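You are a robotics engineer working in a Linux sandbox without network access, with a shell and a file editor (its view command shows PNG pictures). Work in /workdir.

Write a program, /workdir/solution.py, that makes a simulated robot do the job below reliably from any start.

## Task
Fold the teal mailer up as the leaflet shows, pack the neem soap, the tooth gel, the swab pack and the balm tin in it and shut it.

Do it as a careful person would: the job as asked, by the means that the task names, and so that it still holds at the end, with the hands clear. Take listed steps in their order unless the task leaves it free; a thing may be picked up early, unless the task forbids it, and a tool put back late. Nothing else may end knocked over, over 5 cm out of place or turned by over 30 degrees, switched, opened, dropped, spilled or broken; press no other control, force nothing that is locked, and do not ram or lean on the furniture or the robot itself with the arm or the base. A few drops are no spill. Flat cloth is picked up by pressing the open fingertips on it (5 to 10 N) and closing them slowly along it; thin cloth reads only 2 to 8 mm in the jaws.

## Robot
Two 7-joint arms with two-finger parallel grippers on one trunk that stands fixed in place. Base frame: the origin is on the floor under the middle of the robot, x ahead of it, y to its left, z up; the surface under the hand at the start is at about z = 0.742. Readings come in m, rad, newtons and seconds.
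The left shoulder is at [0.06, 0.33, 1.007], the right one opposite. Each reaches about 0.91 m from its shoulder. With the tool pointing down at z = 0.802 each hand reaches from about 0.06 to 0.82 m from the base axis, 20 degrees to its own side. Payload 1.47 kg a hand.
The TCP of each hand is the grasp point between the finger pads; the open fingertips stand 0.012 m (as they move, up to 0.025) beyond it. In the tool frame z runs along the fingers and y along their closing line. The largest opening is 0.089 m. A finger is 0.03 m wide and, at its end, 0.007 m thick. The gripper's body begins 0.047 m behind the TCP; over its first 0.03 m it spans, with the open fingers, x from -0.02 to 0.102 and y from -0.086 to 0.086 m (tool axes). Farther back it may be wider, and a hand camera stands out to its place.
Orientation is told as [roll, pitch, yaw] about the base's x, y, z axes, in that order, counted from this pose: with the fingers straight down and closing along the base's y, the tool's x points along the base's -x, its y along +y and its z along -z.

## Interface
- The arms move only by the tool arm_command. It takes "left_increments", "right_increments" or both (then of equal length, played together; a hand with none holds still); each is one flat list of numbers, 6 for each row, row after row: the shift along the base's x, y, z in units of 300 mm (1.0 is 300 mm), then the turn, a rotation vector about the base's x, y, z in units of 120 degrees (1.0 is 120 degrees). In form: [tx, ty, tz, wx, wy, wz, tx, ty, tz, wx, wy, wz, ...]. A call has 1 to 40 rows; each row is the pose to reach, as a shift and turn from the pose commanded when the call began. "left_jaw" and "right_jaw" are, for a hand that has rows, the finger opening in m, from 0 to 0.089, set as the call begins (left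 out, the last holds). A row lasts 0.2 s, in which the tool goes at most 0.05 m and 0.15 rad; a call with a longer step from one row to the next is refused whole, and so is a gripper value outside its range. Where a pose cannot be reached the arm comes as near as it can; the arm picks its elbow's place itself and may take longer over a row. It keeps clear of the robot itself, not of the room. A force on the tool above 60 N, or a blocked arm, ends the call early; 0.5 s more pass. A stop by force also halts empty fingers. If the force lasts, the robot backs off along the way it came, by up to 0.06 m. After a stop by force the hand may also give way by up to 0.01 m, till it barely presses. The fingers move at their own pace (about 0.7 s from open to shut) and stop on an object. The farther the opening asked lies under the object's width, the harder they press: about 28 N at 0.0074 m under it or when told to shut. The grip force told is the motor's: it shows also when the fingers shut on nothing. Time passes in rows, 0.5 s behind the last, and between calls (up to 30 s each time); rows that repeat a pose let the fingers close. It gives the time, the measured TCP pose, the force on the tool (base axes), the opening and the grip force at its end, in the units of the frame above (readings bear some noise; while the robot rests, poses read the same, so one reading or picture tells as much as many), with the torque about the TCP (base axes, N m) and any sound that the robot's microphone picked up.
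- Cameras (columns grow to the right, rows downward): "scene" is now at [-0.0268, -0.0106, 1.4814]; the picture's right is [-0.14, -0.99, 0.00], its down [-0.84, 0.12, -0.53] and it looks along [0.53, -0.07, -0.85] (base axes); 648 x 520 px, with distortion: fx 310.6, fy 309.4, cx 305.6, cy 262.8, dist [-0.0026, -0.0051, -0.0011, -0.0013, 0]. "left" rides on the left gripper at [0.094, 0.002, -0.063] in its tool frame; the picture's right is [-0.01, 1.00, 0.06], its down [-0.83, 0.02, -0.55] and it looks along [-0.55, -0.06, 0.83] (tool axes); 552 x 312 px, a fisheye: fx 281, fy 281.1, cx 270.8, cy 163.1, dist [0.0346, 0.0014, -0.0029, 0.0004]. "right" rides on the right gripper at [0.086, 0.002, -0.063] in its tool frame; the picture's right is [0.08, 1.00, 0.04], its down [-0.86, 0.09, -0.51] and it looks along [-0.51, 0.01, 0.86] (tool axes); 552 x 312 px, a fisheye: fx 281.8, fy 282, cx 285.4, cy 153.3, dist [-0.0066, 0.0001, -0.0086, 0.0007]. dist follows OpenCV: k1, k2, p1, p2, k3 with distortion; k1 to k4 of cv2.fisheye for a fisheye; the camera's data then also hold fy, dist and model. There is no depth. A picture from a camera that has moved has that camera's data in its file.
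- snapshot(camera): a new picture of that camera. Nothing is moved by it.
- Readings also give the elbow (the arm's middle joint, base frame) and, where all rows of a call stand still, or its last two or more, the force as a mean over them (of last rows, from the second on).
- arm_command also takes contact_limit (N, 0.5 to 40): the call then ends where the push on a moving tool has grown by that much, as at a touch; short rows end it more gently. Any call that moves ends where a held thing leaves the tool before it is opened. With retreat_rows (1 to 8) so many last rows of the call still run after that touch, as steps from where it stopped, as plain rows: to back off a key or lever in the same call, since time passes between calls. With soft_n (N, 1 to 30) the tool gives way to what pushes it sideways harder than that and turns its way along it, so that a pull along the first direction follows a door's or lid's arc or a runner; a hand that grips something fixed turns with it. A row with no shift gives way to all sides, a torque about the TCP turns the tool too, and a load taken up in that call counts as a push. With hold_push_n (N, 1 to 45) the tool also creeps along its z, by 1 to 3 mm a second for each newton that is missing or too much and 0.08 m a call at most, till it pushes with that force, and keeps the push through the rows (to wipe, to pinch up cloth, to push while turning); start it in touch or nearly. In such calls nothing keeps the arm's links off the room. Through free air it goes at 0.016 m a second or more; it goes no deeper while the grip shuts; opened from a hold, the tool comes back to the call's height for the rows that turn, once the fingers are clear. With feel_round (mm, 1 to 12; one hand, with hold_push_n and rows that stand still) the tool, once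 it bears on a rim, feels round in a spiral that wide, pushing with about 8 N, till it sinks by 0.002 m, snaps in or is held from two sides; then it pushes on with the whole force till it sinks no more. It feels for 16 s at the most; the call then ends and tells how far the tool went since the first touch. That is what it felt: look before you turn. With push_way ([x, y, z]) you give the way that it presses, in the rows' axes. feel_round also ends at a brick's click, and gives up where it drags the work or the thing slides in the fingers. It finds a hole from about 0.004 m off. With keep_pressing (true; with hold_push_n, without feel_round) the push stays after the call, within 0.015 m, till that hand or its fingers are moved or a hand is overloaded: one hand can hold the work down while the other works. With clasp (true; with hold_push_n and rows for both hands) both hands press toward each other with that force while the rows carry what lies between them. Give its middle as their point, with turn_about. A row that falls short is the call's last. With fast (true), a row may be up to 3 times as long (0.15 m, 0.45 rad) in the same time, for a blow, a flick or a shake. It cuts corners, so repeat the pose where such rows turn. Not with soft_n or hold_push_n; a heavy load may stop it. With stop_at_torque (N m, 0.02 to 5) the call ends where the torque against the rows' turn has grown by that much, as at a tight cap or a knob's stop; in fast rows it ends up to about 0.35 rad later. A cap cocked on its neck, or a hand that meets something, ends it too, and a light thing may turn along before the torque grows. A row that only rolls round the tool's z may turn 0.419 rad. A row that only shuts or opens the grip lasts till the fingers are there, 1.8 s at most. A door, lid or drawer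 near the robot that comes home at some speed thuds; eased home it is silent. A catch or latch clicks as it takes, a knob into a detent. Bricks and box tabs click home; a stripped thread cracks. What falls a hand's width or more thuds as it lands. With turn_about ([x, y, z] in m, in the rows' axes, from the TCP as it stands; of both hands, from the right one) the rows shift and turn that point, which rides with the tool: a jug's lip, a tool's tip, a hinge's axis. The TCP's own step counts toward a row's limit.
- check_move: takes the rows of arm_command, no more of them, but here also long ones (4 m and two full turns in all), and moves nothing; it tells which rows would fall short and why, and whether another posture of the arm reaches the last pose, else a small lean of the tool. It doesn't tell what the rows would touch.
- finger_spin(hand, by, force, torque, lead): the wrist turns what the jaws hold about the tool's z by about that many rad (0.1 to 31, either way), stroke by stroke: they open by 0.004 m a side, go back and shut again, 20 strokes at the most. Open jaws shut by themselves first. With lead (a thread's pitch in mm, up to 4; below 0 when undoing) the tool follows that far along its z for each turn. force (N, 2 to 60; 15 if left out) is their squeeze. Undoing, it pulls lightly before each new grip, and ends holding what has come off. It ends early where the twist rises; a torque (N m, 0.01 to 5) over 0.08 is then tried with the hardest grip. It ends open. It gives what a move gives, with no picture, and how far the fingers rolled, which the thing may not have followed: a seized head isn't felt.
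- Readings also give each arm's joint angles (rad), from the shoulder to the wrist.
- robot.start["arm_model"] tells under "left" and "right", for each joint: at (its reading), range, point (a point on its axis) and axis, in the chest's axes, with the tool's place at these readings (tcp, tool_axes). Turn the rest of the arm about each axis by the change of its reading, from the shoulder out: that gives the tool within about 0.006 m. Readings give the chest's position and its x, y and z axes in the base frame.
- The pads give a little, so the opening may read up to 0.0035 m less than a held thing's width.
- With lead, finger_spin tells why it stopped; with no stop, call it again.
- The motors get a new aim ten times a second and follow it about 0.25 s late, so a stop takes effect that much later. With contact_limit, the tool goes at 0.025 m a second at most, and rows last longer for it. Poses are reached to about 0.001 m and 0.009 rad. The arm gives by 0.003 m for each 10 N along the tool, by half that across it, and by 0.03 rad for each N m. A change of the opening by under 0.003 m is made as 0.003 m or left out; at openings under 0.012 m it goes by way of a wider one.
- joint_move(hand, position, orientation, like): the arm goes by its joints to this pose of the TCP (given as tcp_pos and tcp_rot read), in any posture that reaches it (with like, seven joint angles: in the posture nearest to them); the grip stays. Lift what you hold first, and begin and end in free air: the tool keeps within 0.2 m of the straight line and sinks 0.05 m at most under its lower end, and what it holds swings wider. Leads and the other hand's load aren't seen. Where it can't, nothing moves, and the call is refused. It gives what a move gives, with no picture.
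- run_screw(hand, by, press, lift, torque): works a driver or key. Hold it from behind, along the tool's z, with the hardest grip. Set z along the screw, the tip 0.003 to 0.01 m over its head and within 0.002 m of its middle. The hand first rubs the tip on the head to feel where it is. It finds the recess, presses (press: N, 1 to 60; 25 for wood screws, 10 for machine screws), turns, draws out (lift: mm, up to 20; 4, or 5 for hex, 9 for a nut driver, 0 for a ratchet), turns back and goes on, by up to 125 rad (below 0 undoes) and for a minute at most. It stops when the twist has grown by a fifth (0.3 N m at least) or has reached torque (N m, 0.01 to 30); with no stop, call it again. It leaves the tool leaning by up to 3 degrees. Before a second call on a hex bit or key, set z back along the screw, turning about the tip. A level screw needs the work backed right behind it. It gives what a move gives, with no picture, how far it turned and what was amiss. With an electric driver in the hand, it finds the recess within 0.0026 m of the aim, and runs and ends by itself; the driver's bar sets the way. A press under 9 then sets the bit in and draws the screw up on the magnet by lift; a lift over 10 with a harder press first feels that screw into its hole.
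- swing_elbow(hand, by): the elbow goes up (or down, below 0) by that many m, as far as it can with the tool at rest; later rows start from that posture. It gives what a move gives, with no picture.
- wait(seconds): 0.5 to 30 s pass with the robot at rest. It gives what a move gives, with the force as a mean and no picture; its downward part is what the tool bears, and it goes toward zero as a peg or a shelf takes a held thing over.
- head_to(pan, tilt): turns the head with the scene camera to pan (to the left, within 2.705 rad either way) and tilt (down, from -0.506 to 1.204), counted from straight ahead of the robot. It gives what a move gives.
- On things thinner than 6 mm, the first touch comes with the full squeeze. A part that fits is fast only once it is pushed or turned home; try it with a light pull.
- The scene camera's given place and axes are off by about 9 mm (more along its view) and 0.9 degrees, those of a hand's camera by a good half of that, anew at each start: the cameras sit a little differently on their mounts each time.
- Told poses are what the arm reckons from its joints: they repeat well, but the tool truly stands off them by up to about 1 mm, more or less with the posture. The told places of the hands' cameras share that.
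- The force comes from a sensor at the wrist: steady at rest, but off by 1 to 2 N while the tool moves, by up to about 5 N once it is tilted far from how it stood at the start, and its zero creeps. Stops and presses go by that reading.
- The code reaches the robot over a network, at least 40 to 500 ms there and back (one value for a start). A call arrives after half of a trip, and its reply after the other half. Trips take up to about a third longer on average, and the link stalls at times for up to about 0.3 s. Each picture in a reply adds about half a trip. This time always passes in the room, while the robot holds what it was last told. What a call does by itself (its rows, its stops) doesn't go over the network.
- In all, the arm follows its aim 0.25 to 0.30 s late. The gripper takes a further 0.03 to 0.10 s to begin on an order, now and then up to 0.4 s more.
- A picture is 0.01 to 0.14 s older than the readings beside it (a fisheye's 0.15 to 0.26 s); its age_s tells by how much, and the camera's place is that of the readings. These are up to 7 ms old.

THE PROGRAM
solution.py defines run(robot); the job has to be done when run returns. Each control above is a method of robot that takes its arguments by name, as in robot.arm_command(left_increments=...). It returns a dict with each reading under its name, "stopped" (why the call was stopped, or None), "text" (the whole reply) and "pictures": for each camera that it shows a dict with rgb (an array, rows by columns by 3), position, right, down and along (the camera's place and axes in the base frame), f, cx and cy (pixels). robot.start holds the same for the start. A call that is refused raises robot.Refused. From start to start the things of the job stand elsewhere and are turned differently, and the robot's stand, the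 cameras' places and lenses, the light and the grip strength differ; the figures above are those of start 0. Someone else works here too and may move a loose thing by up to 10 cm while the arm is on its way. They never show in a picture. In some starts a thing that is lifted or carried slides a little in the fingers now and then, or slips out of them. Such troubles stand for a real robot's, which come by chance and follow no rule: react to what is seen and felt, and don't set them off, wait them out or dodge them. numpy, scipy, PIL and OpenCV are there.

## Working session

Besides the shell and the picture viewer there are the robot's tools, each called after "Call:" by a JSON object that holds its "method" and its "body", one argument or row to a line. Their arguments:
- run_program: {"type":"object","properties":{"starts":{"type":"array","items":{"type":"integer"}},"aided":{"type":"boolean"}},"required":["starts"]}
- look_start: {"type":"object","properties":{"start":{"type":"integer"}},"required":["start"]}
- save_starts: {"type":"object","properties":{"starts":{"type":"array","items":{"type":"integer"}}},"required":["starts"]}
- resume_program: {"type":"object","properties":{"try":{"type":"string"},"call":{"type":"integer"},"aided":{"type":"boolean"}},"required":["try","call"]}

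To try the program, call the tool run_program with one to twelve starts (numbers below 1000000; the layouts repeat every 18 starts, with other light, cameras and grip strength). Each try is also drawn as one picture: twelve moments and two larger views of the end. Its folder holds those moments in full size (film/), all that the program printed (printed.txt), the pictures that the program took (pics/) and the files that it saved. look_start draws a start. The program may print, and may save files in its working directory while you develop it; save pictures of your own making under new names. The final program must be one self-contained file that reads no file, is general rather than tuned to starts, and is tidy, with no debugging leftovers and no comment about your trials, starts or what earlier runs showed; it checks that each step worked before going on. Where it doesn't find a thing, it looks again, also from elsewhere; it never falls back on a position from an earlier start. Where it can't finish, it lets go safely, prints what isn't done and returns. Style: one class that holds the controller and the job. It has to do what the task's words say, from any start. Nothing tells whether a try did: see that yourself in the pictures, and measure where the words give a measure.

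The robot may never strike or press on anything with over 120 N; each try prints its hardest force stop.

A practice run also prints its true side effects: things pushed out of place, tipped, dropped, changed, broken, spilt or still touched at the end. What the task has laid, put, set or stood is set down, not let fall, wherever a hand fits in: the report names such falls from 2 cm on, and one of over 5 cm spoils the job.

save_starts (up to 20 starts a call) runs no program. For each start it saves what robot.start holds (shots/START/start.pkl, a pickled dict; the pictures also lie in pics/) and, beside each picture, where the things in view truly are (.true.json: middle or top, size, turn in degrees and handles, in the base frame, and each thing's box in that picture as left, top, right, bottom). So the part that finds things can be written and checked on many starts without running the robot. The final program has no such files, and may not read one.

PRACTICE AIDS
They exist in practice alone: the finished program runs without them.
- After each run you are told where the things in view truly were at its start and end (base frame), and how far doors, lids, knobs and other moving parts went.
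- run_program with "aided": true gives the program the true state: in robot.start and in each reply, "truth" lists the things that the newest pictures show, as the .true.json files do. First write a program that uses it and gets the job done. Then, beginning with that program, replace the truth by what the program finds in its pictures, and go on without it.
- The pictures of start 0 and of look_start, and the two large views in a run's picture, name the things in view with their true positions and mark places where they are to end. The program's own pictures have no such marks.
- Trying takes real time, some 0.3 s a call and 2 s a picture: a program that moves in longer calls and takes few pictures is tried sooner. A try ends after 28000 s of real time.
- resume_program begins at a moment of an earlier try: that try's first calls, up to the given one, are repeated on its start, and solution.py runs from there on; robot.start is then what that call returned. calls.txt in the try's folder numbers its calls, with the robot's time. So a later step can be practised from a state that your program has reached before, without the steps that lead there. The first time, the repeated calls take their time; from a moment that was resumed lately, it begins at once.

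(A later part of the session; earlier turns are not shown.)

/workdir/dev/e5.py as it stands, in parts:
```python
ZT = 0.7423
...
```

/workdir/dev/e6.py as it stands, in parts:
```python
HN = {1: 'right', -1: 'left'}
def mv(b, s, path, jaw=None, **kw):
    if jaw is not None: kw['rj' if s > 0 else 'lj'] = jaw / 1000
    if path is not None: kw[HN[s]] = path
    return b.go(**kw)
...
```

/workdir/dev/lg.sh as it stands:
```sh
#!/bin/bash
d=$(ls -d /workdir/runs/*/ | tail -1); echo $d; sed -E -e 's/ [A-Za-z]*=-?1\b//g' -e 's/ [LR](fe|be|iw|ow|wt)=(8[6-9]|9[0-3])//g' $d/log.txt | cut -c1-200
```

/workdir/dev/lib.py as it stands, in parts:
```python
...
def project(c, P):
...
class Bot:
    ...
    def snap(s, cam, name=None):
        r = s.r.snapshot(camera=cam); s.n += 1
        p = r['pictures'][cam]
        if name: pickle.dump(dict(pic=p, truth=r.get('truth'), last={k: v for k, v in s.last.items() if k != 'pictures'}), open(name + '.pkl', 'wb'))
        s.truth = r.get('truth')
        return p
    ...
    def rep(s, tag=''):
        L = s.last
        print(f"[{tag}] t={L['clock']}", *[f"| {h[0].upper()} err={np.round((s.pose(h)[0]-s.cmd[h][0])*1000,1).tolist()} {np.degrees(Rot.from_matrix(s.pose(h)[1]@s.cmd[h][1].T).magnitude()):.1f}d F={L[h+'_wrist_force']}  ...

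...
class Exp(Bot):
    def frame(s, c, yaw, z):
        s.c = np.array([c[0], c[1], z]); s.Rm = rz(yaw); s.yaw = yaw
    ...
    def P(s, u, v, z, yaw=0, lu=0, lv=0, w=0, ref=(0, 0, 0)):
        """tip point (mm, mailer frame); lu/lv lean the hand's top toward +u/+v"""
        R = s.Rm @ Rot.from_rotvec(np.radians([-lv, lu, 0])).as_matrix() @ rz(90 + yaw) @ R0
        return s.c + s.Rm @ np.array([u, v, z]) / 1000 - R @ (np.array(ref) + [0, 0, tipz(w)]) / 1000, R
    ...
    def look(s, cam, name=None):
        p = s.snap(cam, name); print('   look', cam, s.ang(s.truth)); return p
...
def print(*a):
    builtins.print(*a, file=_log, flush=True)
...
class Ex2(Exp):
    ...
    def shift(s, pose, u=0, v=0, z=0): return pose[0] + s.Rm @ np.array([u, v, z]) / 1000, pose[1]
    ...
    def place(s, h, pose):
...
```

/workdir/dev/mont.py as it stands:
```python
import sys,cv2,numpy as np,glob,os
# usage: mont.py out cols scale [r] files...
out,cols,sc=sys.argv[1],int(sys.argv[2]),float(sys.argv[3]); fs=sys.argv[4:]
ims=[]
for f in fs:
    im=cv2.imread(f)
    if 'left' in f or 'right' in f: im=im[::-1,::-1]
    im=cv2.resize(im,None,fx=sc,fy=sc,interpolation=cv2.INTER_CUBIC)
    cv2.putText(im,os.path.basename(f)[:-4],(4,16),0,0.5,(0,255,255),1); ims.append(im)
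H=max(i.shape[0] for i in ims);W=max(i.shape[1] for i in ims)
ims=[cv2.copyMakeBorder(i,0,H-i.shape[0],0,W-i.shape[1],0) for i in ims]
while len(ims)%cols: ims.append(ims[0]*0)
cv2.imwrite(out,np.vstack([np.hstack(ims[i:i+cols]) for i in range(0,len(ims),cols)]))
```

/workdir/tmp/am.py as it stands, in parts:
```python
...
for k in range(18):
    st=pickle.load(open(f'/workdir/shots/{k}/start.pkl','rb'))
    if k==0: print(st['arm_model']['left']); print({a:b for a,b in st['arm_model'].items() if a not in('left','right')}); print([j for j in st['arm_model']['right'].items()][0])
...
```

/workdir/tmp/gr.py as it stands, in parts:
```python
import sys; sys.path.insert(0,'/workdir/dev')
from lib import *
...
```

View /workdir/tmp/top.png

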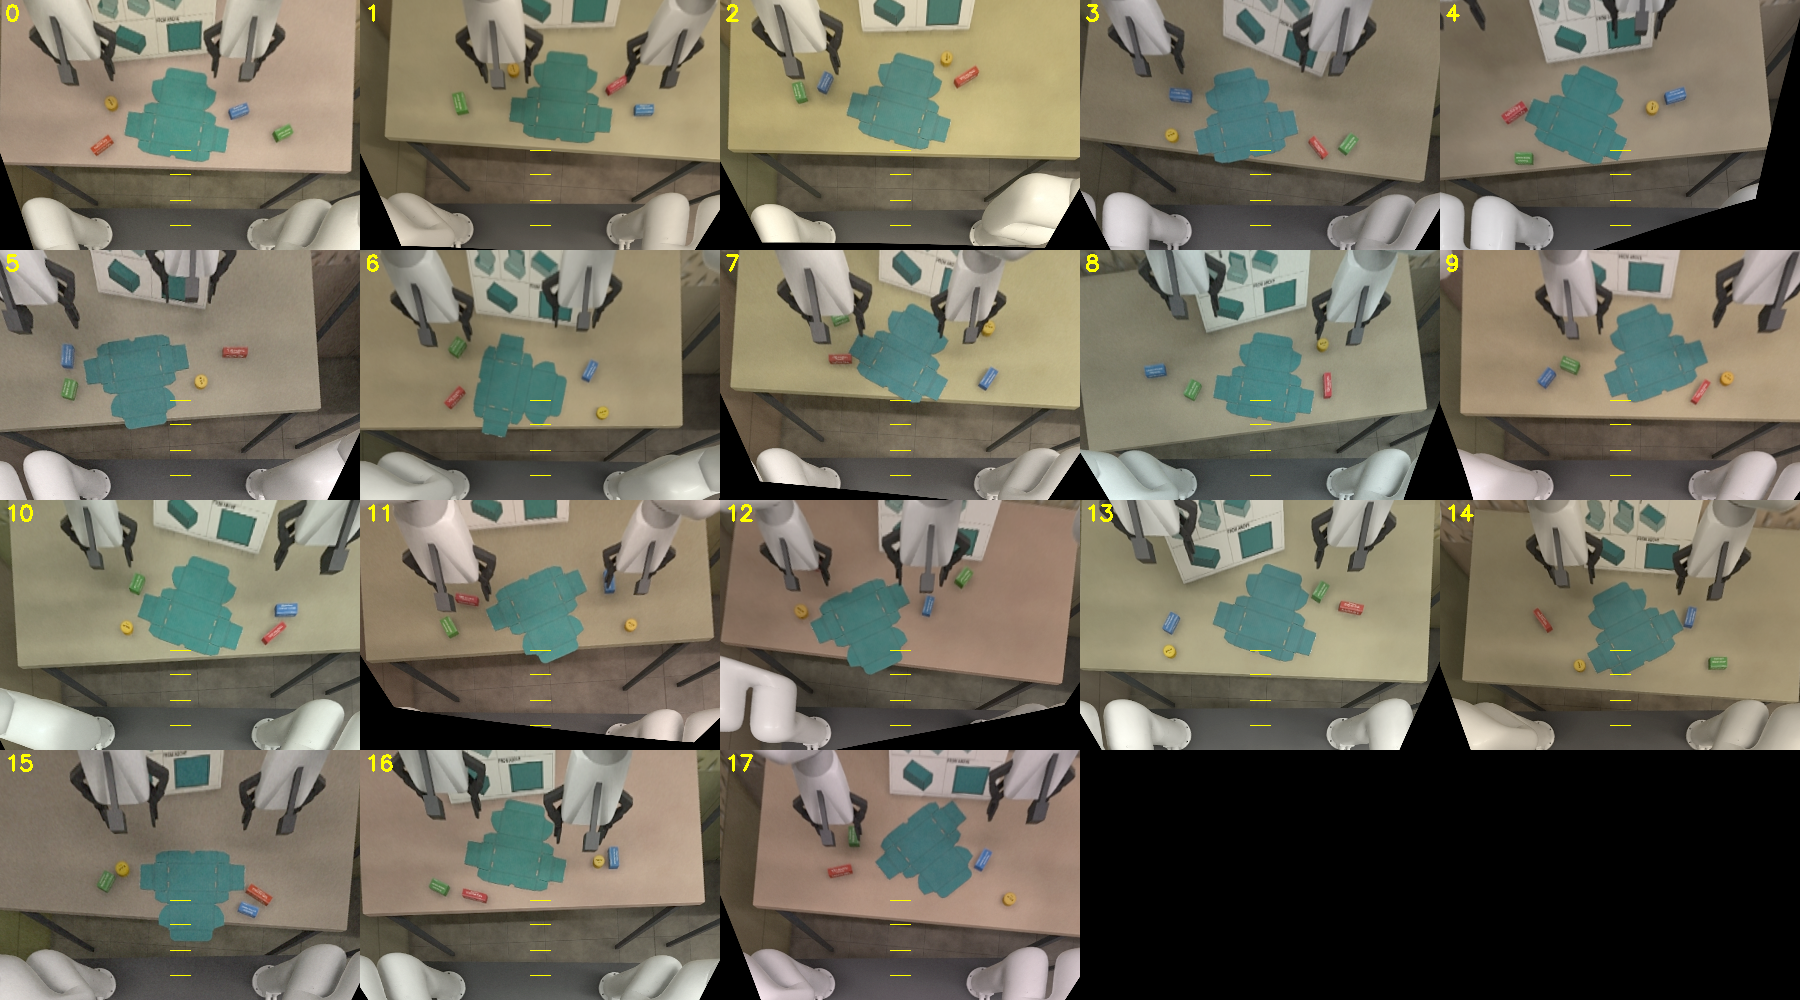

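```bash
cd /workdir; python3 -c "
import json,sys
T=json.load(open('shots/0/pics/000_scene.true.json'))['things']
for t in T: print(t)" | cut -c1-420; cat runs/028_start0/log.txt | tail -20 | cut -c1-250
```

```text
{'name': 'teal mailer', 'centre': [0.463, 0.013, 0.744], 'size': [0.196, 0.105, 0.003], 'yaw': -100.0, 'tilt': 0, 'foot_top_z': [0.742, 0.745], 'box': [235, 239, 308, 273]}
{'name': 'neem soap', 'centre': [0.455, -0.401, 0.753], 'size': [0.064, 0.04, 0.021], 'yaw': 117.0, 'tilt': 0, 'foot_top_z': [0.742, 0.764], 'box': [402, 229, 430, 252]}
{'name': 'teal mailer inside', 'top': [0.467, 0.012, 0.745], 'size': [0.152, 0.078], 'yaw': -100.0}
{'name': 'tooth gel', 'centre': [0.404, 0.303, 0.753], 'size': [0.087, 0.026, 0.021], 'yaw': -53.0, 'tilt': 0, 'foot_top_z': [0.742, 0.764], 'box': [145, 270, 182, 300]}
{'name': 'swab pack', 'centre': [0.54, -0.229, 0.751], 'size': [0.073, 0.034, 0.017], 'yaw': -70.0, 'tilt': 0, 'foot_top_z': [0.742, 0.76], 'box': [338, 214, 365, 234]}
{'name': 'balm tin', 'centre': [0.566, 0.267, 0.752], 'size': [0.049, 0.049, 0.019], 'yaw': 33.0, 'tilt': 0, 'foot_top_z': [0.742, 0.761], 'box': [173, 227, 191, 243]}
{'name': 'teal mailer right wall top', 'centre': [0.438, -0.136, 0.744], 'moves': 'turns', 'axis': [-0.99, 0.17, 0.0], 'pivot': [0.439, -0.133, 0.744], 'now': 0.0, 'shut_open': [90.0, 0.0], 'box': [325, 243, 328, 272]}
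{'name': 'teal mailer right inner wall', 'centre': [0.434, -0.163, 0.744], 'handles': [[0.431, -0.179, 0.744]], 'moves': 'turns', 'axis': [-0.99, 0.17, 0.0], 'pivot': [0.438, -0.139, 0.744], 'now': 0.0, 'shut_open': [90.0, 0.0], 'box': [328, 243, 346, 272]}
{'name': 'teal mailer right outer wall', 'centre': [0.443, -0.109, 0.744], 'moves': 'turns', 'axis': [-0.99, 0.17, 0.0], 'pivot': [0.447, -0.084, 0.744], 'now': 0.0, 'shut_open': [90.0, 0.0], 'box': [307, 241, 326, 274]}
{'name': 'teal mailer right back ear', 'centre': [0.518, -0.116, 0.744], 'handles': [[0.511, -0.133, 0.744]], 'moves': 'turns', 'axis': [-0.99, 0.17, 0.0], 'pivot': [0.524, -0.094, 0.744], 'now': 0.0, 'shut_open': [90.0, 0.0], 'box': [307, 229, 324, 241]}
{'name': 'teal mailer right front ear', 'centre': [0.369, -0.091, 0.744], 'handles': [[0.37, -0.109, 0.744]], 'moves': 'turns', 'axis': [-0.99, 0.17, 0.0], 'pivot': [0.371, -0.068, 0.744], 'now': -0.0, 'shut_open': [90.0, 0.0], 'box': [306, 273, 324, 288]}
{'name': 'teal mailer left front ear', 'centre': [0.408, 0.141, 0.744], 'handles': [[0.415, 0.158, 0.744]], 'moves': 'turns', 'axis': [0.99, -0.17, 0.0], 'pivot': [0.402, 0.119, 0.744], 'now': -0.0, 'shut_open': [90.0, 0.0], 'box': [217, 272, 236, 286]}
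{'name': 'teal mailer left inner wall', 'centre': [0.493, 0.188, 0.744], 'handles': [[0.495, 0.204, 0.744]], 'moves': 'turns', 'axis': [0.99, -0.17, 0.0], 'pivot': [0.489, 0.165, 0.744], 'now': 0.0, 'shut_open': [90.0, 0.0], 'box': [198, 240, 221, 270]}
{'name': 'teal mailer left wall top', 'centre': [0.488, 0.161, 0.744], 'moves': 'turns', 'axis': [0.99, -0.17, 0.0], 'pivot': [0.487, 0.158, 0.744], 'now': 0.0, 'shut_open': [90.0, 0.0], 'box': [215, 240, 224, 270]}
{'name': 'teal mailer left outer wall', 'centre': [0.483, 0.134, 0.744], 'moves': 'turns', 'axis': [0.99, -0.17, 0.0], 'pivot': [0.479, 0.11, 0.744], 'now': 0.0, 'shut_open': [90.0, 0.0], 'box': [217, 239, 241, 272]}
{'name': 'teal mailer right lid wing', 'centre': [0.597, -0.116, 0.744], 'handles': [[0.606, -0.132, 0.744]], 'moves': 'turns', 'axis': [-0.99, 0.17, 0.0], 'pivot': [0.597, -0.098, 0.744], 'now': 0.0, 'shut_open': [90.0, 0.0], 'box': [305, 204, 319, 228]}
[108 held] L[-94.4,-0.2,20.2] F[0.1,-0.2,1.2] w9.5 R[29.5,-53.2,24.7] F[0.3,-0.2,6.8] w2.9 M[0, 0, 2] y0 t0 BW=88 FW=88 Lfe=89 Liw=91 Low=90 Lwt=89 Rbe=80 Rfe=85 Row=1
[113 under] L[-98.4,0.1,20.6] F[-0.1,0.1,0.2] w9.5 R[201.7,-0.4,14.5] F[0.2,-0.5,0.7] w30.1 M[-2, 0, 17] y0 t9 BW=88 FW=88 Lfe=89 Liw=91 Low=90 Lwt=89 Riw=1 Row=1 Rwt=1
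[114 down] L[-94.3,1.1,20.2] F[-2.4,-1.4,6.4] w9.5 R[202.2,-0.5,14.4] F[0.8,-0.6,0.1] w30.1 M[0, 1, 4] y0 t1 BW=88 FW=88 Lfe=90 Liw=91 Low=90 Lwt=89 Riw=6 Row=12 Rwt=6
[115 up] L[-95.3,1.0,20.0] F[-3.1,-1.5,6.1] w9.5 R[87.8,0.5,87.4] F[6.3,0.1,2.9] w30.1 M[-1, 1, 4] y0 t1 Lfe=90 Liw=91 Low=90 Lwt=89 Rfe=90 Riw=13 Row=90 Rwg=9 Rwt=26
[116 free] L[-94.4,0.5,19.7] F[-1.4,-1.2,5.6] w9.5 R[213.2,-0.8,47.1] F[0.3,-0.7,0.5] w30.1 M[0, 0, 2] y0 t0 BW=88 FW=88 Lfe=90 Liw=91 Low=90 Lwt=89 Riw=1 Row=45 Rwt=10
[118 A0] L[-94.2,0.4,19.5] F[-0.7,-1.4,5.6] w9.5 R[123.3,-3.5,92.6] F[0.6,-0.0,-0.0] w36.0 M[0, 0, 3] y0 t0 Lfe=90 Liw=91 Low=90 Lwt=89 Rfe=89 Riw=3 Row=87 Rwg=9 Rwt=13
[119 A90] L[-94.2,0.5,19.4] F[-0.6,-1.1,5.3] w9.5 R[90.3,-2.3,52.2] F[-0.1,0.5,2.3] w36.0 M[0, 0, 2] y0 t0 Lfe=89 Liw=91 Low=90 Lwt=89 Rbe=89 Rfe=89 Riw=11 Row=86 Rwg=9 Rwt=85
[120 dwell] L[-94.2,0.4,19.2] F[-0.2,-0.1,4.6] w9.5 R[102.9,-2.5,50.5] F[-2.0,-3.3,11.4] w36.7 M[0, 0, 2] y0 t0 Lfe=89 Liw=91 Low=90 Lwt=89 Rbe=88 Rfe=88 Riw=13 Row=73 Rwg=9 Rwt=94
[121 in] L[-94.1,0.4,19.0] F[0.2,0.4,4.6] w9.5 R[91.4,-2.6,49.0] F[1.6,-1.5,6.6] w36.4 M[0, 0, 2] y0 t0 Lfe=89 Liw=91 Low=90 Lwt=89 Rbe=88 Rfe=88 Riw=8 Row=78 Rwg=9 Rwt=97
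[122 z35] L[-94.2,0.4,18.9] F[0.4,0.9,4.6] w9.5 R[90.0,-1.3,39.2] F[-0.1,-0.9,9.4] w37.6 M[0, 0, 2] y0 t0 Lfe=89 Liw=91 Low=90 Lwt=89 Rbe=89 Rfe=89 Riw=59 Row=81 Rwg=9 Rwt=68
STOPPED stopped in row 3 (right hand): the held thing left the tool; the comma
[124 z18] L[-94.1,0.3,18.9] F[0.1,-0.3,0.5] w9.5 R[90.4,-2.8,18.6] F[-0.8,-0.0,1.2] w35.6 M[0, 0, 2] y0 t0 Lfe=89 Liw=91 Low=90 Lwt=89 Rbe=89 Rfe=89 Riw=63 Row=88 Rwt=87
[125 w16] L[-93.7,0.4,18.8] F[1.4,0.4,0.3] w9.5 R[91.6,-3.0,15.9] F[-1.4,-1.1,4.1] w19.6 M[1, 0, 2] y0 t0 Lfe=89 Liw=91 Low=90 Lwt=89 Rbe=89 Rfe=89 Riw=78 Row=89 Rwt=86
[126 w6] L[-94.2,0.4,18.8] F[0.8,0.7,0.4] w9.5 R[95.6,-2.8,15.7] F[0.6,-1.7,6.1] w9.5 M[0, 0, 2] y0 t0 Lfe=89 Liw=91 Low=90 Lwt=89 Rbe=90 Rfe=90 Riw=105 Row=90 Rwt=75
[127 open] L[-94.1,0.4,18.9] F[-0.2,0.2,0.4] w9.5 R[95.7,-2.9,15.7] F[0.0,-0.0,0.1] w23.6 M[0, 0, 2] y0 t0 Lfe=89 Liw=91 Low=90 Lwt=89 Rbe=89 Rfe=89 Riw=102 Row=90 Rwt=77
   TEXT ['heard: click, click']
[130 pressed] L[-94.2,0.3,18.8] F[-0.3,1.5,0.4] w9.5 R[92.4,0.6,51.1] F[3.2,-6.0,25.8] w0.0 M[0, 0, 2] y0 t0 Lfe=89 Liw=91 Low=90 Lwt=89 Rbe=90 Rfe=90 Riw=87 Row=90 Rwg=9 Rwt=94
[131 up] L[-94.1,0.3,18.9] F[-0.1,0.1,0.4] w9.5 R[95.0,-3.6,61.6] F[0.2,-0.2,-0.1] w0.0 M[0, 0, 2] y0 t0 Lfe=89 Liw=91 Low=90 Lwt=89 Rbe=89 Rfe=89 Riw=87 Row=89 Rwg=9 Rwt=92
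   look scene M[0, 0, 2] y0 t0 Lfe=89 Liw=91 Low=90 Lwt=89 Rbe=89 Rfe=89 Riw=87 Row=89 Rwg=9 Rwt=92
```

Call:
{"method": "save_starts", "body": {
  "starts": [18,36,54,72,23,41,24,42,32,50,25,43,35,53,29,47,19,37,31,33]
}}

```text
shots/18: start.pkl, pics/000_scene.true.json, pics/000_right.true.json, pics/000_left.true.json
shots/36: start.pkl, pics/000_scene.true.json, pics/000_right.true.json, pics/000_left.true.json
shots/54: start.pkl, pics/000_scene.true.json, pics/000_right.true.json, pics/000_left.true.json
shots/72: start.pkl, pics/000_scene.true.json, pics/000_right.true.json, pics/000_left.true.json
shots/23: start.pkl, pics/000_scene.true.json, pics/000_right.true.json, pics/000_left.true.json
shots/41: start.pkl, pics/000_scene.true.json, pics/000_right.true.json, pics/000_left.true.json
shots/24: start.pkl, pics/000_scene.true.json, pics/000_right.true.json, pics/000_left.true.json
shots/42: start.pkl, pics/000_scene.true.json, pics/000_right.true.json, pics/000_left.true.json
shots/32: start.pkl, pics/000_scene.true.json, pics/000_right.true.json, pics/000_left.true.json
shots/50: start.pkl, pics/000_scene.true.json, pics/000_right.true.json, pics/000_left.true.json
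shots/25: start.pkl, pics/000_scene.true.json, pics/000_right.true.json, pics/000_left.true.json
shots/43: start.pkl, pics/000_scene.true.json, pics/000_right.true.json, pics/000_left.true.json
shots/35: start.pkl, pics/000_scene.true.json, pics/000_right.true.json, pics/000_left.true.json
shots/53: start.pkl, pics/000_scene.true.json, pics/000_right.true.json, pics/000_left.true.json
shots/29: start.pkl, pics/000_scene.true.json, pics/000_right.true.json, pics/000_left.true.json
shots/47: start.pkl, pics/000_scene.true.json, pics/000_right.true.json, pics/000_left.true.json
shots/19: start.pkl, pics/000_scene.true.json, pics/000_right.true.json, pics/000_left.true.json
shots/37: start.pkl, pics/000_scene.true.json, pics/000_right.true.json, pics/000_left.true.json
shots/31: start.pkl, pics/000_scene.true.json, pics/000_right.true.json, pics/000_left.true.json
shots/33: start.pkl, pics/000_scene.true.json, pics/000_right.true.json, pics/000_left.true.json
```

```bash
cd /workdir/tmp; cat > top2.py <<'E'
import sys; sys.path.insert(0,'/workdir/dev')
from lib import *
from builtins import print
import json
ims=[]
for k in [18, 36, 54, 72, 23, 41, 24, 42, 32, 50, 25, 43, 35, 53, 29, 47, 19, 37, 31, 33]:
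    st=pickle.load(open(f'/workdir/shots/{k}/start.pkl','rb')); c=st['pictures']['scene']
    X,Y=np.meshgrid(np.arange(1.0,0.0,-0.005),np.arange(0.72,-0.72,-0.005),indexing='ij')
    px=project(c,np.stack([X,Y,X*0+0.742],-1)).astype(np.float32)
    im=cv2.remap(c['rgb'],px[...,0],px[...,1],cv2.INTER_LINEAR)
    im=(255*(im/255.)**0.7).astype(np.uint8)
    cv2.putText(im,f'{k} ({k%18})',(5,20),0,0.6,(255,255,0),2)
    ims.append(im)
    T=json.load(open(f'/workdir/shots/{k}/pics/000_scene.true.json'))['things']
    print(k,[(t['name'][-4:],t['centre'][:2],t['yaw']) for t in T if t['name'] in('teal mailer',)], [(t['name'][-4:],[int(1000*x) for x in t['size']]) for t in T if 'mailer' not in t['name']], st['head pan, tilt'])
M=np.vstack([np.hstack(ims[i*5:i*5+5]) for i in range(4)])
cv2.imwrite('/workdir/tmp/top2.png',M[...,::-1])
E
python3 top2.py
```

```text
18 [('iler', [0.463, 0.013], -100.0)] [('soap', [64, 40, 21]), (' gel', [87, 26, 21]), ('pack', [73, 34, 17]), (' tin', [49, 49, 19])] [-0.077, 0.998]
36 [('iler', [0.463, 0.013], -100.0)] [('soap', [64, 40, 21]), (' gel', [87, 26, 21]), ('pack', [73, 34, 17]), (' tin', [49, 49, 19])] [-0.072, 0.972]
54 [('iler', [0.463, 0.013], -100.0)] [('soap', [64, 40, 21]), (' gel', [87, 26, 21]), ('pack', [73, 34, 17]), (' tin', [49, 49, 19])] [-0.099, 1.004]
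72 [('iler', [0.463, 0.013], -100.0)] [('soap', [64, 40, 21]), (' gel', [87, 26, 21]), ('pack', [73, 34, 17]), (' tin', [49, 49, 19])] [0.003, 0.944]
23 [('iler', [0.532, 0.162], 99.0)] [('soap', [69, 43, 20]), (' gel', [94, 28, 19]), ('pack', [79, 38, 19]), (' tin', [50, 50, 19])] [0.216, 0.944]
41 [('iler', [0.532, 0.162], 99.0)] [('soap', [69, 43, 20]), (' gel', [94, 28, 19]), ('pack', [79, 38, 19]), (' tin', [50, 50, 19])] [0.133, 0.948]
24 [('iler', [0.462, 0.136], 169.0)] [('soap', [64, 39, 20]), (' gel', [90, 26, 21]), ('pack', [73, 35, 19]), (' tin', [47, 47, 18])] [0.038, 0.984]
42 [('iler', [0.462, 0.136], 169.0)] [('soap', [64, 39, 20]), (' gel', [90, 26, 21]), ('pack', [73, 35, 19]), (' tin', [47, 47, 18])] [0.037, 0.979]
32 [('iler', [0.453, -0.065], -63.0)] [('soap', [68, 42, 21]), (' gel', [92, 27, 21]), ('pack', [74, 35, 19]), (' tin', [47, 47, 18])] [-0.112, 0.997]
50 [('iler', [0.453, -0.065], -63.0)] [('soap', [68, 42, 21]), (' gel', [92, 27, 21]), ('pack', [74, 35, 19]), (' tin', [47, 47, 18])] [-0.26, 0.922]
25 [('iler', [0.523, 0.037], -119.0)] [('soap', [66, 41, 20]), (' gel', [87, 26, 19]), ('pack', [77, 37, 18]), (' tin', [50, 50, 19])] [-0.173, 0.817]
43 [('iler', [0.523, 0.037], -119.0)] [('soap', [66, 41, 20]), (' gel', [87, 26, 19]), ('pack', [77, 37, 18]), (' tin', [50, 50, 19])] [-0.12, 0.895]
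35 [('iler', [0.644, -0.086], 128.0)] [('soap', [69, 43, 19]), (' gel', [95, 28, 19]), ('pack', [77, 36, 18]), (' tin', [50, 50, 17])] [-0.169, 0.892]
53 [('iler', [0.644, -0.086], 128.0)] [('soap', [69, 43, 19]), (' gel', [95, 28, 19]), ('pack', [77, 36, 18]), (' tin', [50, 50, 17])] [-0.143, 0.909]
29 [('iler', [0.612, 0.01], 114.0)] [('soap', [69, 42, 19]), (' gel', [86, 25, 20]), ('pack', [80, 38, 17]), (' tin', [45, 45, 17])] [-0.106, 0.707]
47 [('iler', [0.612, 0.01], 114.0)] [('soap', [69, 42, 19]), (' gel', [86, 25, 20]), ('pack', [80, 38, 17]), (' tin', [45, 45, 17])] [0.038, 0.7]
19 [('iler', [0.515, -0.083], -96.0)] [('soap', [73, 45, 20]), (' gel', [86, 25, 21]), ('pack', [72, 34, 18]), (' tin', [47, 47, 17])] [-0.003, 0.888]
37 [('iler', [0.515, -0.083], -96.0)] [('soap', [73, 45, 20]), (' gel', [86, 25, 21]), ('pack', [72, 34, 18]), (' tin', [47, 47, 17])] [0.002, 0.902]
31 [('iler', [0.48, -0.024], -108.0)] [('soap', [64, 40, 20]), (' gel', [91, 27, 19]), ('pack', [73, 35, 17]), (' tin', [46, 46, 19])] [-0.044, 0.977]
33 [('iler', [0.469, -0.039], 88.0)] [('soap', [67, 41, 19]), (' gel', [98, 29, 19]), ('pack', [71, 34, 17]), (' tin', [51, 51, 17])] [0.023, 1.025]
```

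View /workdir/tmp/top2.png

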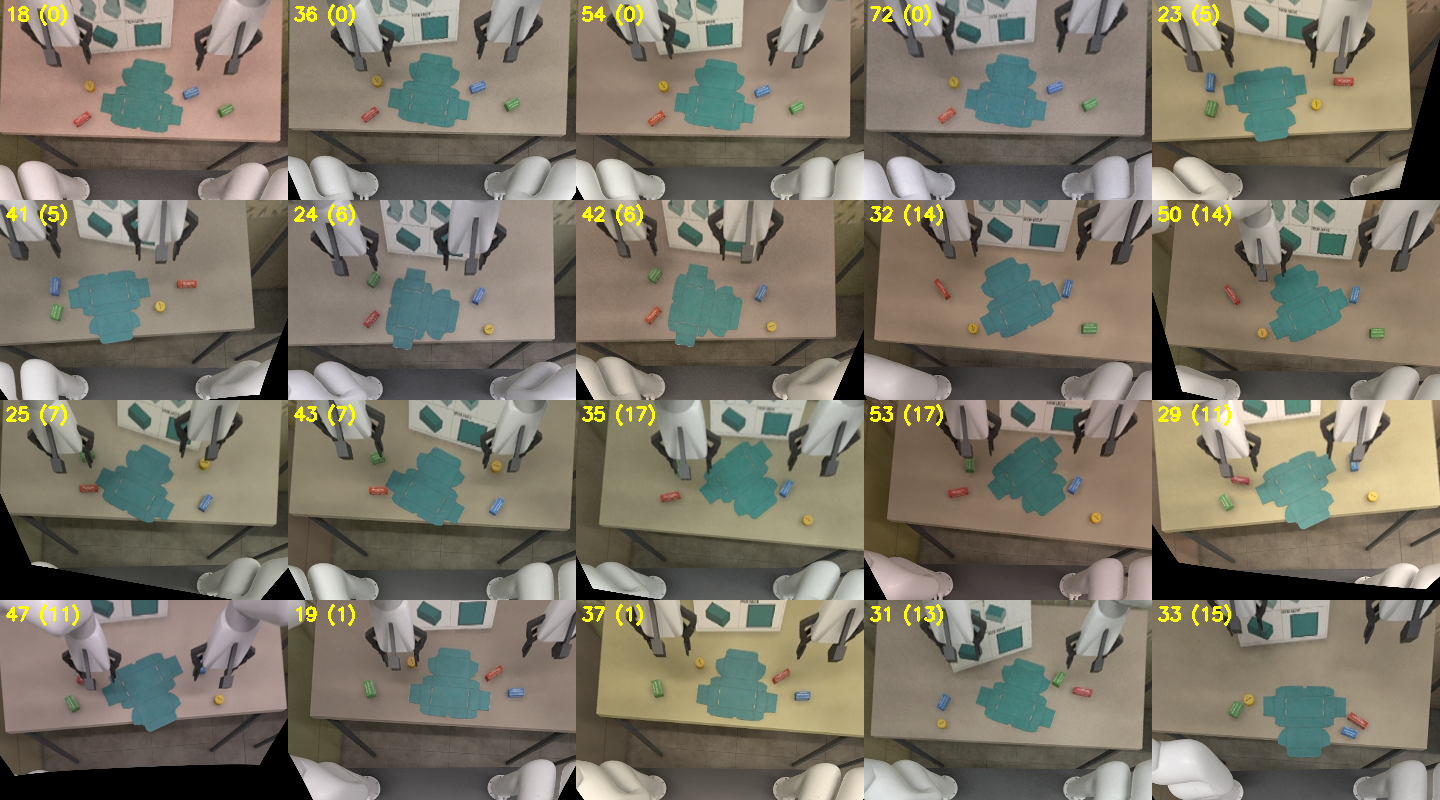

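```bash
cd /workdir/dev; cat > e8.py <<'E'
def goods(b):
    o = []
    for t in b.last.get('truth') or []:
        if 'mailer' not in t['name']:
            p = b.Rm.T @ (np.array(t['centre']) - b.c) * 1000
            if abs(p[0]) < 120: o.append(f"{t['name'][-4:]}{np.round(p).astype(int).tolist()} y{(t['yaw']-b.yaw+90)%180-90:.0f} t{t['tilt']}")
    print('      ', *o)
def pick(b, s, x, y, yaw, w, z):
    u, v, _ = b.Rm.T @ (np.array([x, y, ZT]) - b.c) * 1000
    a = (yaw + 90 * s + 90) % 180 - 90 - 90 * s
    b.place(HN[s], b.P(u, v, 120, yaw=a, w=w))
    mv(b, s, b.P(u, v, 35, yaw=a, w=w), w + 16)
    mv(b, s, b.P(u, v, z, yaw=a, w=w), step=0.01)
    mv(b, s, None, w - 5, hold=3); b.st('grip'); print(b.last[HN[s] + '_grip_force'])
    mv(b, s, b.P(u, v, z + 60, yaw=a, w=w), step=0.02, hold=3); b.st('lifted')
def put(b, s, u, v, w, z, yaw=None):
    def Q(z): return b.P(u, v, z, yaw=-90 * s if yaw is None else yaw, w=w)
    mv(b, s, [b.shift(Q(z + 62), v=-30, u=s * 190 - u), b.shift(Q(z + 62), v=-10), Q(z + 62)], hold=2); b.st('over'); goods(b)
    mv(b, s, Q(z + 15), step=0.012, hold=2); b.st('in'); goods(b)
    mv(b, s, Q(z + 3), step=0.004, hold=2); b.st('down'); goods(b)
    mv(b, s, None, w + 4, hold=3); b.st('open')
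    mv(b, s, Q(75), step=0.015, hold=2); b.st('up'); goods(b)
    mv(b, s, b.shift(Q(100), v=-30)); b.look(HN[s])
    mv(b, s, b.shift(Q(100), v=-30, u=s * 230 - u))
def shove(b, s, u, w):
    def Q(v, z): return b.P(u, v, z, yaw=0, lv=-8, w=30, ref=(-15, 0, 0))
    def Q(v, z): return b.P(u, v - 7, z, yaw=-90 * s)
    mv(b, s, Q(-18 - w / 2, 70), 0)
    mv(b, s, Q(-16 - w / 2, 16), step=0.01, hold=2); b.st('behind'); goods(b)
    mv(b, s, Q(30 - w, 16), step=0.006, hold=2); b.st('shoved'); goods(b)
    mv(b, s, Q(50 - w, 16), step=0.006, hold=2); b.st('shoved'); goods(b)
    mv(b, s, [Q(40 - w, 16), Q(30 - w, 70)])
E
cat > r.py <<'E'
def run(robot):
    b = Ex2(robot); P = b.P
    b.frame([0.431, 0.001], -90, ZT); b.n = 131
    try:
        mv(b, -1, None, 30, hold=3); mv(b, -1, [P(-95, 0, 80), P(-260, -20, 110)]); mv(b, 1, P(230, -20, 110))
        pick(b, 1, 0.54, -0.229, -70, 34, 6); put(b, 1, 42, -12, 34, 6)
        pick(b, 1, 0.455, -0.401, 117, 40, 8); put(b, 1, -42, -14, 40, 8)
        shove(b, 1, 42, 34); shove(b, 1, -42, 40)
        mv(b, 1, P(230, -40, 110, yaw=-90))
        pick(b, -1, 0.566, 0.267, 0.1, 49, 8); put(b, -1, 45, -15, 49, 8, 0)
        pick(b, -1, 0.404, 0.303, -53, 26, 9); put(b, -1, -34, -19, 26, 9)
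        b.look('scene')
    except SystemExit: pass
E
./mk.sh lib.py kin.py arm.py e5.py e6.py e7.py e8.py r.py
```

```text
(no output)
```

Call:
{"method": "resume_program", "body": {
  "try": "028_start0",
  "call": 131,
  "aided": true
}}

```text
start 0: the program ran to its end; ended at 471 s after 67 calls; force stops 1, the hardest at 68 N; side effects: none; picture: runs/039_start0/film.png
truly, at the start (base frame, m): teal mailer middle [0.463, 0.013, 0.744], turned -100.0 degrees; neem soap middle [0.455, -0.401, 0.753], turned 117.0 degrees; teal mailer inside top [0.467, 0.012, 0.745], turned -100.0 degrees; tooth gel middle [0.404, 0.303, 0.753], turned -53.0 degrees; swab pack middle [0.54, -0.229, 0.751], turned -70.0 degrees; balm tin middle [0.566, 0.267, 0.752], turned 33.0 degrees; teal mailer right wall top middle [0.438, -0.136, 0.744], turned to 0.0 degrees (shut 90.0, open 0.0); teal mailer right inner wall middle [0.434, -0.163, 0.744], turned to 0.0 degrees (shut 90.0, open 0.0); teal mailer right outer wall middle [0.443, -0.109, 0.744], turned to 0.0 degrees (shut 90.0, open 0.0); teal mailer right back ear middle [0.518, -0.116, 0.744], turned to 0.0 degrees (shut 90.0, open 0.0); teal mailer right front ear middle [0.369, -0.091, 0.744], turned to -0.0 degrees (shut 90.0, open 0.0); teal mailer left front ear middle [0.408, 0.141, 0.744], turned to -0.0 degrees (shut 90.0, open 0.0); teal mailer left inner wall middle [0.493, 0.188, 0.744], turned to 0.0 degrees (shut 90.0, open 0.0); teal mailer left wall top middle [0.488, 0.161, 0.744], turned to 0.0 degrees (shut 90.0, open 0.0); teal mailer left outer wall middle [0.483, 0.134, 0.744], turned to 0.0 degrees (shut 90.0, open 0.0); teal mailer right lid wing middle [0.597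, -0.116, 0.744], turned to 0.0 degrees (shut 90.0, open 0.0)
truly, at the end (base frame, m): teal mailer middle [0.499, 0.001, 0.744], turned -95.0 degrees; neem soap middle [0.486, 0.046, 0.756], turned 86.0 degrees; teal mailer inside top [0.503, 0.0, 0.745], turned -95.0 degrees; tooth gel middle [0.412, 0.035, 0.753], turned -90.0 degrees; swab pack middle [0.482, -0.041, 0.754], turned -96.0 degrees; balm tin middle [0.416, -0.043, 0.752], turned 32.0 degrees; teal mailer right wall top middle [0.491, -0.094, 0.793], turned to 92.4 degrees (shut 90.0, open 0.0); teal mailer right front ear middle [0.461, -0.091, 0.767], turned to 89.4 degrees (shut 90.0, open 0.0); teal mailer right lid wing middle [0.541, -0.108, 0.845], turned to 8.9 degrees (shut 90.0, open 0.0); teal mailer right outer wall middle [0.49, -0.098, 0.769], turned to 89.4 degrees (shut 90.0, open 0.0); teal mailer left wall top middle [0.508, 0.095, 0.793], turned to 87.6 degrees (shut 90.0, open 0.0); teal mailer right inner wall middle [0.491, -0.09, 0.769], turned to 86.7 degrees (shut 90.0, open 0.0); teal mailer left outer wall middle [0.508, 0.099, 0.769], turned to 89.4 degrees (shut 90.0, open 0.0); teal mailer left inner wall middle [0.508, 0.092, 0.769], turned to 91.5 degrees (shut 90.0, open 0.0); teal mailer left lid wing middle [0.563, 0.1, 0.845], turned to -0.0 degrees (shut 90.0, open 0.0); teal mailer front wall middle [0.447, 0.005, 0.768], turned to 90.8 degrees (shut 90.0, open 0.0)
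truly, parts that move: teal mailer right wall top turns from 90 (shut) to 0 (open) degrees: 0 at the start, 0 to 92.4 on the way, 92.4 at the end; teal mailer right inner wall turns from 90 (shut) to 0 (open) degrees: 0 at the start, 0 to 86.7 on the way, 86.7 at the end; teal mailer right outer wall turns from 90 (shut) to 0 (open) degrees: 0 at the start, 0 to 89.4 on the way, 89.4 at the end; teal mailer right back ear turns from 90 (shut) to 0 (open) degrees: 0 at the start, 0 to 89.4 on the way, 89.4 at the end; teal mailer right front ear turns from 90 (shut) to 0 (open) degrees: -0 at the start, -0 to 89.5 on the way, 89.4 at the end; teal mailer left front ear turns from 90 (shut) to 0 (open) degrees: -0 at the start, -0 to 89.4 on the way, 89.4 at the end; teal mailer left inner wall turns from 90 (shut) to 0 (open) degrees: 0 at the start, 0 to 91.5 on the way, 91.5 at the end; teal mailer left wall top turns from 90 (shut) to 0 (open) degrees: 0 at the start, 0 to 89.2 on the way, 87.6 at the end
```

```bash
cd /workdir/dev; ./lg.sh; ls $(ls -d /workdir/runs/*/ | tail -1)/pics | head -50
```

```text
/workdir/runs/039_start0/
   NEAR left [ 0.08 -0.25  0.11  2.58  0.04  0.8  -2.98]
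[138 grip] L[-259.9,-20.0,109.5] F[-0.1,0.0,0.4] w30.4 R[229.8,108.4,5.9] F[0.1,-0.1,0.3] w30.4 M[0, 1, 2] y0 t0 Rwg=9
6.8
[139 lifted] L[-259.9,-20.0,109.5] F[-0.2,-0.0,0.4] w30.4 R[230.1,108.9,66.3] F[0.2,-0.2,0.2] w30.4 M[0, 1, 2] y0 t0 Rwg=9
[140 over] L[-260.0,-20.0,109.5] F[0.1,0.1,0.2] w30.4 R[41.7,-12.7,67.3] F[0.1,-0.0,-0.2] w30.4 M[0, 1, 2] y0 t0 BW=89 FW=89 Rwg=9
       pack[43, -13, 71] y0 t0
[141 in] L[-259.9,-20.0,109.5] F[0.1,0.1,0.3] w30.4 R[42.0,-12.6,20.7] F[0.0,0.1,-0.0] w30.4 M[0, 1, 2] y0 t0 BW=89 FW=89 Rwg=9
       pack[43, -13, 24] y0 t0
[142 down] L[-259.9,-20.0,109.5] F[0.1,0.1,0.3] w30.4 R[42.1,-12.6,9.0] F[0.0,-0.3,-0.3] w30.4 M[0, 1, 2] y0 t0 BW=89 FW=89 Rwg=9
       pack[43, -13, 13] y0 t0
[143 open] L[-259.9,-20.0,109.5] F[0.0,0.1,0.3] w30.4 R[42.1,-12.6,9.6] F[0.1,-0.4,-0.2] w38.0 M[1, 3, 2] y1 t0 BW=89 FW=89 Rwg=9
[144 up] L[-259.9,-20.0,109.5] F[0.0,0.1,0.3] w30.4 R[41.8,-12.2,75.5] F[0.1,-0.4,0.1] w38.0 M[1, 3, 2] y1 t0 BW=89 FW=89 Rwg=9
       pack[44, -10, 12] y1 t0
   look right M[1, 3, 2] y1 t0 BW=89 FW=89 Rwg=9
[151 grip] L[-259.9,-20.0,109.5] F[-0.0,0.2,0.4] w30.4 R[402.4,24.0,8.0] F[0.1,-0.1,0.2] w39.6 M[1, 3, 2] y1 t0 BW=89 FW=89
18.2
[152 lifted] L[-259.9,-20.0,109.5] F[0.1,0.1,0.4] w30.4 R[402.2,23.9,68.2] F[-0.0,-0.2,-0.2] w39.6 M[1, 3, 2] y1 t0 BW=89 FW=89 Rwg=9
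[153 over] L[-260.0,-20.0,109.5] F[-0.1,0.1,0.2] w30.4 R[-42.2,-13.8,70.3] F[0.1,-0.1,-0.4] w39.6 M[1, 3, 2] y1 t0 BW=89 FW=89
       soap[-42, -14, 73] y0 t0 pack[44, -10, 12] y1 t0
[154 in] L[-259.9,-20.0,109.5] F[-0.1,0.1,0.3] w30.4 R[-41.9,-14.4,22.8] F[0.1,0.0,-0.6] w39.6 M[1, 3, 2] y1 t0 BW=89 FW=89
       soap[-42, -15, 26] y0 t0 pack[44, -10, 12] y1 t0
[155 down] L[-259.9,-20.0,109.5] F[-0.1,0.1,0.2] w30.4 R[-42.2,-14.2,11.2] F[0.3,-0.1,-0.4] w39.6 M[1, 3, 2] y1 t0 BW=89 FW=89
       soap[-42, -14, 14] y0 t0 pack[44, -10, 12] y1 t0
[156 open] L[-259.9,-20.0,109.5] F[-0.1,0.1,0.2] w30.4 R[-42.3,-14.0,11.9] F[0.3,0.1,0.0] w43.2 M[1, 2, 2] y1 t0 BW=89 FW=89 LID=-4
[157 up] L[-259.9,-20.0,109.5] F[-0.1,0.1,0.2] w30.4 R[-41.8,-13.8,75.7] F[0.1,-0.4,0.1] w43.6 M[0, 2, 2] y0 t0 BW=89 FW=89 LID=-2
       soap[-44, -15, 14] y0 t0 pack[42, -12, 12] y0 t0
   look right M[0, 2, 2] y0 t0 BW=89 FW=89 LID=-2
STOPPED stopped in row 8 (right hand): the force on the tool passed its limit at 68 N (the readings are from after the stop); the commanded pose is now the measured one
[162 behind] L[-260.0,-20.0,109.7] F[-0.2,0.1,0.1] w30.4 R[42.0,-38.8,42.4] F[19.4,-18.4,57.4] w0.0 M[0, 1, 2] y0 t0 BW=89 FW=91 Rwg=9
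       soap[-44, -15, 14] y-1 t0 pack[42, -13, 12] y0 t0
[163 shoved] L[-259.9,-20.1,109.6] F[-0.2,0.4,0.2] w30.4 R[39.7,-7.8,19.8] F[-0.0,-1.0,8.4] w0.0 M[-3, 11, 2] y2 t0 BW=89 FW=91 Rwg=9
       soap[-46, -8, 14] y2 t0 pack[40, -2, 12] y2 t0
[164 shoved] L[-259.9,-20.1,109.6] F[-0.2,0.2,0.3] w30.4 R[40.4,10.8,19.9] F[0.1,-1.6,9.5] w0.0 M[-2, 29, 2] y2 t0 BW=89 FW=91 Rwg=9
       soap[-45, 11, 14] y1 t0 pack[41, 16, 12] y2 t0
[167 behind] L[-259.9,-20.0,109.5] F[-0.2,0.2,0.3] w30.4 R[-42.3,-42.4,15.3] F[0.1,0.0,-0.1] w0.0 M[-2, 28, 2] y2 t0 BW=89 FW=91
       soap[-45, 11, 14] y1 t0 pack[41, 16, 12] y2 t0
[168 shoved] L[-259.9,-20.0,109.5] F[-0.2,0.2,0.3] w30.4 R[-42.4,-16.3,15.2] F[0.0,-0.4,0.1] w0.0 M[-1, 50, 2] y-2 t0 BW=90 FW=91
       soap[-45, 35, 14] y-2 t0 pack[41, 34, 12] y-2 t0
[169 shoved] L[-259.9,-20.0,109.5] F[-0.2,0.2,0.2] w30.4 R[-42.2,4.0,15.6] F[0.2,-0.4,0.1] w0.0 M[0, 68, 2] y-5 t0 BW=90 FW=91
       soap[-45, 55, 14] y-4 t0 pack[42, 51, 12] y-6 t0
   NEAR left [ 0.11  0.38  0.01  2.07 -0.01  0.7  -3.01]
   NEAR left [ 0.11  0.43  0.02  2.08 -0.01  0.63 -3.01]
   NEAR left [ 0.11  0.43  0.02  2.08 -0.01  0.63 -3.01]
[175 grip] L[-266.2,135.2,7.8] F[-0.1,0.1,0.4] w48.8 R[230.0,-39.4,109.9] F[0.1,-0.4,-0.0] w0.0 M[0, 68, 2] y-5 t0 Rwg=9
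18.0
   NEAR left [ 0.1   0.31  0.03  2.06 -0.01  0.78 -3.01]
[176 lifted] L[-265.5,135.0,68.2] F[-0.0,0.0,0.0] w48.8 R[230.0,-39.4,109.9] F[0.1,-0.3,-0.1] w0.0 M[0, 68, 2] y-5 t0 Rwg=9
[177 over] L[44.7,-15.1,69.7] F[-0.1,0.2,-0.2] w48.8 R[230.1,-39.4,109.9] F[0.1,-0.2,-0.0] w0.0 M[0, 68, 2] y-5 t0 BW=90 FW=91 Rwg=9
       soap[-45, 55, 14] y-4 t0 pack[42, 51, 12] y-6 t0  tin[44, -14, 72] y-57 t0
[178 in] L[44.7,-15.2,23.1] F[-0.0,0.3,-0.0] w48.8 R[230.0,-39.4,109.9] F[0.0,-0.2,-0.0] w0.0 M[0, 68, 2] y-5 t0 BW=90 FW=91 Rwg=9
       soap[-45, 55, 14] y-4 t0 pack[42, 51, 12] y-6 t0  tin[44, -15, 25] y-57 t0
[179 down] L[44.9,-15.5,10.8] F[0.1,0.1,0.0] w48.8 R[230.0,-39.4,109.9] F[0.0,-0.2,-0.0] w0.0 M[0, 68, 2] y-5 t0 BW=90 FW=91 Rwg=9
       soap[-45, 55, 14] y-4 t0 pack[42, 51, 12] y-6 t0  tin[44, -15, 13] y-57 t0
[180 open] L[44.9,-15.4,11.7] F[0.0,0.1,0.3] w53.3 R[230.0,-39.4,109.9] F[0.0,-0.2,-0.0] w0.0 M[0, 68, 2] y-5 t0 BW=90 FW=91 Rwg=9
[181 up] L[45.2,-15.0,75.6] F[-0.2,0.1,0.1] w53.3 R[230.0,-39.4,109.9] F[0.0,-0.4,0.1] w0.0 M[0, 68, 2] y-5 t0 BW=90 FW=91 Rwg=9
       soap[-45, 55, 14] y-4 t0 pack[42, 51, 12] y-6 t0  tin[44, -15, 10] y-58 t0
   look left M[0, 68, 2] y-5 t0 BW=90 FW=91 Rwg=9
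[188 grip] L[-302.0,-27.2,9.1] F[0.0,0.1,0.3] w23.2 R[229.8,-39.4,109.9] F[0.1,-0.3,0.0] w0.0 M[0, 68, 2] y-5 t0 FW=91 Rwg=9
6.7
[189 lifted] L[-301.9,-26.8,68.8] F[-0.1,0.1,0.0] w23.2 R[229.8,-39.5,109.9] F[0.0,-0.4,0.2] w0.0 M[0, 68, 2] y-5 t0 Rwg=9
[190 over] L[-34.0,-18.8,70.5] F[0.1,0.1,-0.0] w23.2 R[230.0,-39.5,109.9] F[0.1,-0.4,0.2] w0.0 M[0, 68, 2] y-5 t0 BW=90 FW=91
       soap[-45, 55, 14] y-4 t0  gel[-34, -19, 72] y0 t0 pack[42, 51, 12] y-6 t0  tin[44, -15, 10] y-58 t0
[191 in] L[-34.3,-19.7,23.9] F[0.1,0.2,-0.0] w23.2 R[229.8,-39.4,109.9] F[0.1,-0.4,0.2] w0.0 M[0, 68, 2] y-5 t0 BW=90 FW=91
       soap[-45, 55, 14] y-4 t0  gel[-35, -20, 26] y0 t0 pack[42, 51, 12] y-6 t0  tin[44, -15, 10] y-58 t0
[192 down] L[-33.9,-19.0,12.1] F[0.0,0.3,-0.2] w23.2 R[229.8,-39.4,109.9] F[0.1,-0.4,0.2] w0.0 M[0, 68, 2] y-5 t0 BW=90 FW=91
       soap[-45, 55, 14] y-4 t0  gel[-34, -19, 14] y0 t0 pack[42, 51, 12] y-6 t0  tin[44, -15, 10] y-58 t0
[193 open] L[-33.9,-18.9,12.2] F[-0.0,0.3,0.1] w29.5 R[229.8,-39.4,109.9] F[0.1,-0.4,0.2] w0.0 M[0, 68, 2] y-5 t0 BW=90 FW=91
[194 up] L[-34.1,-19.3,75.0] F[-0.0,0.0,0.2] w29.5 R[229.8,-39.4,109.9] F[0.0,-0.4,0.2] w0.0 M[0, 68, 2] y-5 t0 BW=90 FW=91
       soap[-45, 55, 14] y-4 t0  gel[-34, -19, 11] y0 t0 pack[42, 51, 12] y-6 t0  tin[44, -15, 10] y-58 t0
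   look left M[0, 68, 2] y-5 t0 FW=91
   look scene M[0, 68, 2] y-5 t0 Rwg=9
189_right.json
189_right.png
203_right.json
203_right.png
229_left.json
229_left.png
243_left.json
243_left.png
245_scene.json
245_scene.png
```

```bash
cd /workdir
python3 dev/mont.py tmp/a.png 2 1.5 runs/039_start0/pics/203_right.png runs/039_start0/pics/243_left.png shots/29/pics/000_right.png shots/37/pics/000_left.png shots/25/pics/000_left.png shots/53/pics/000_right.png
```

```text
(no output)
```

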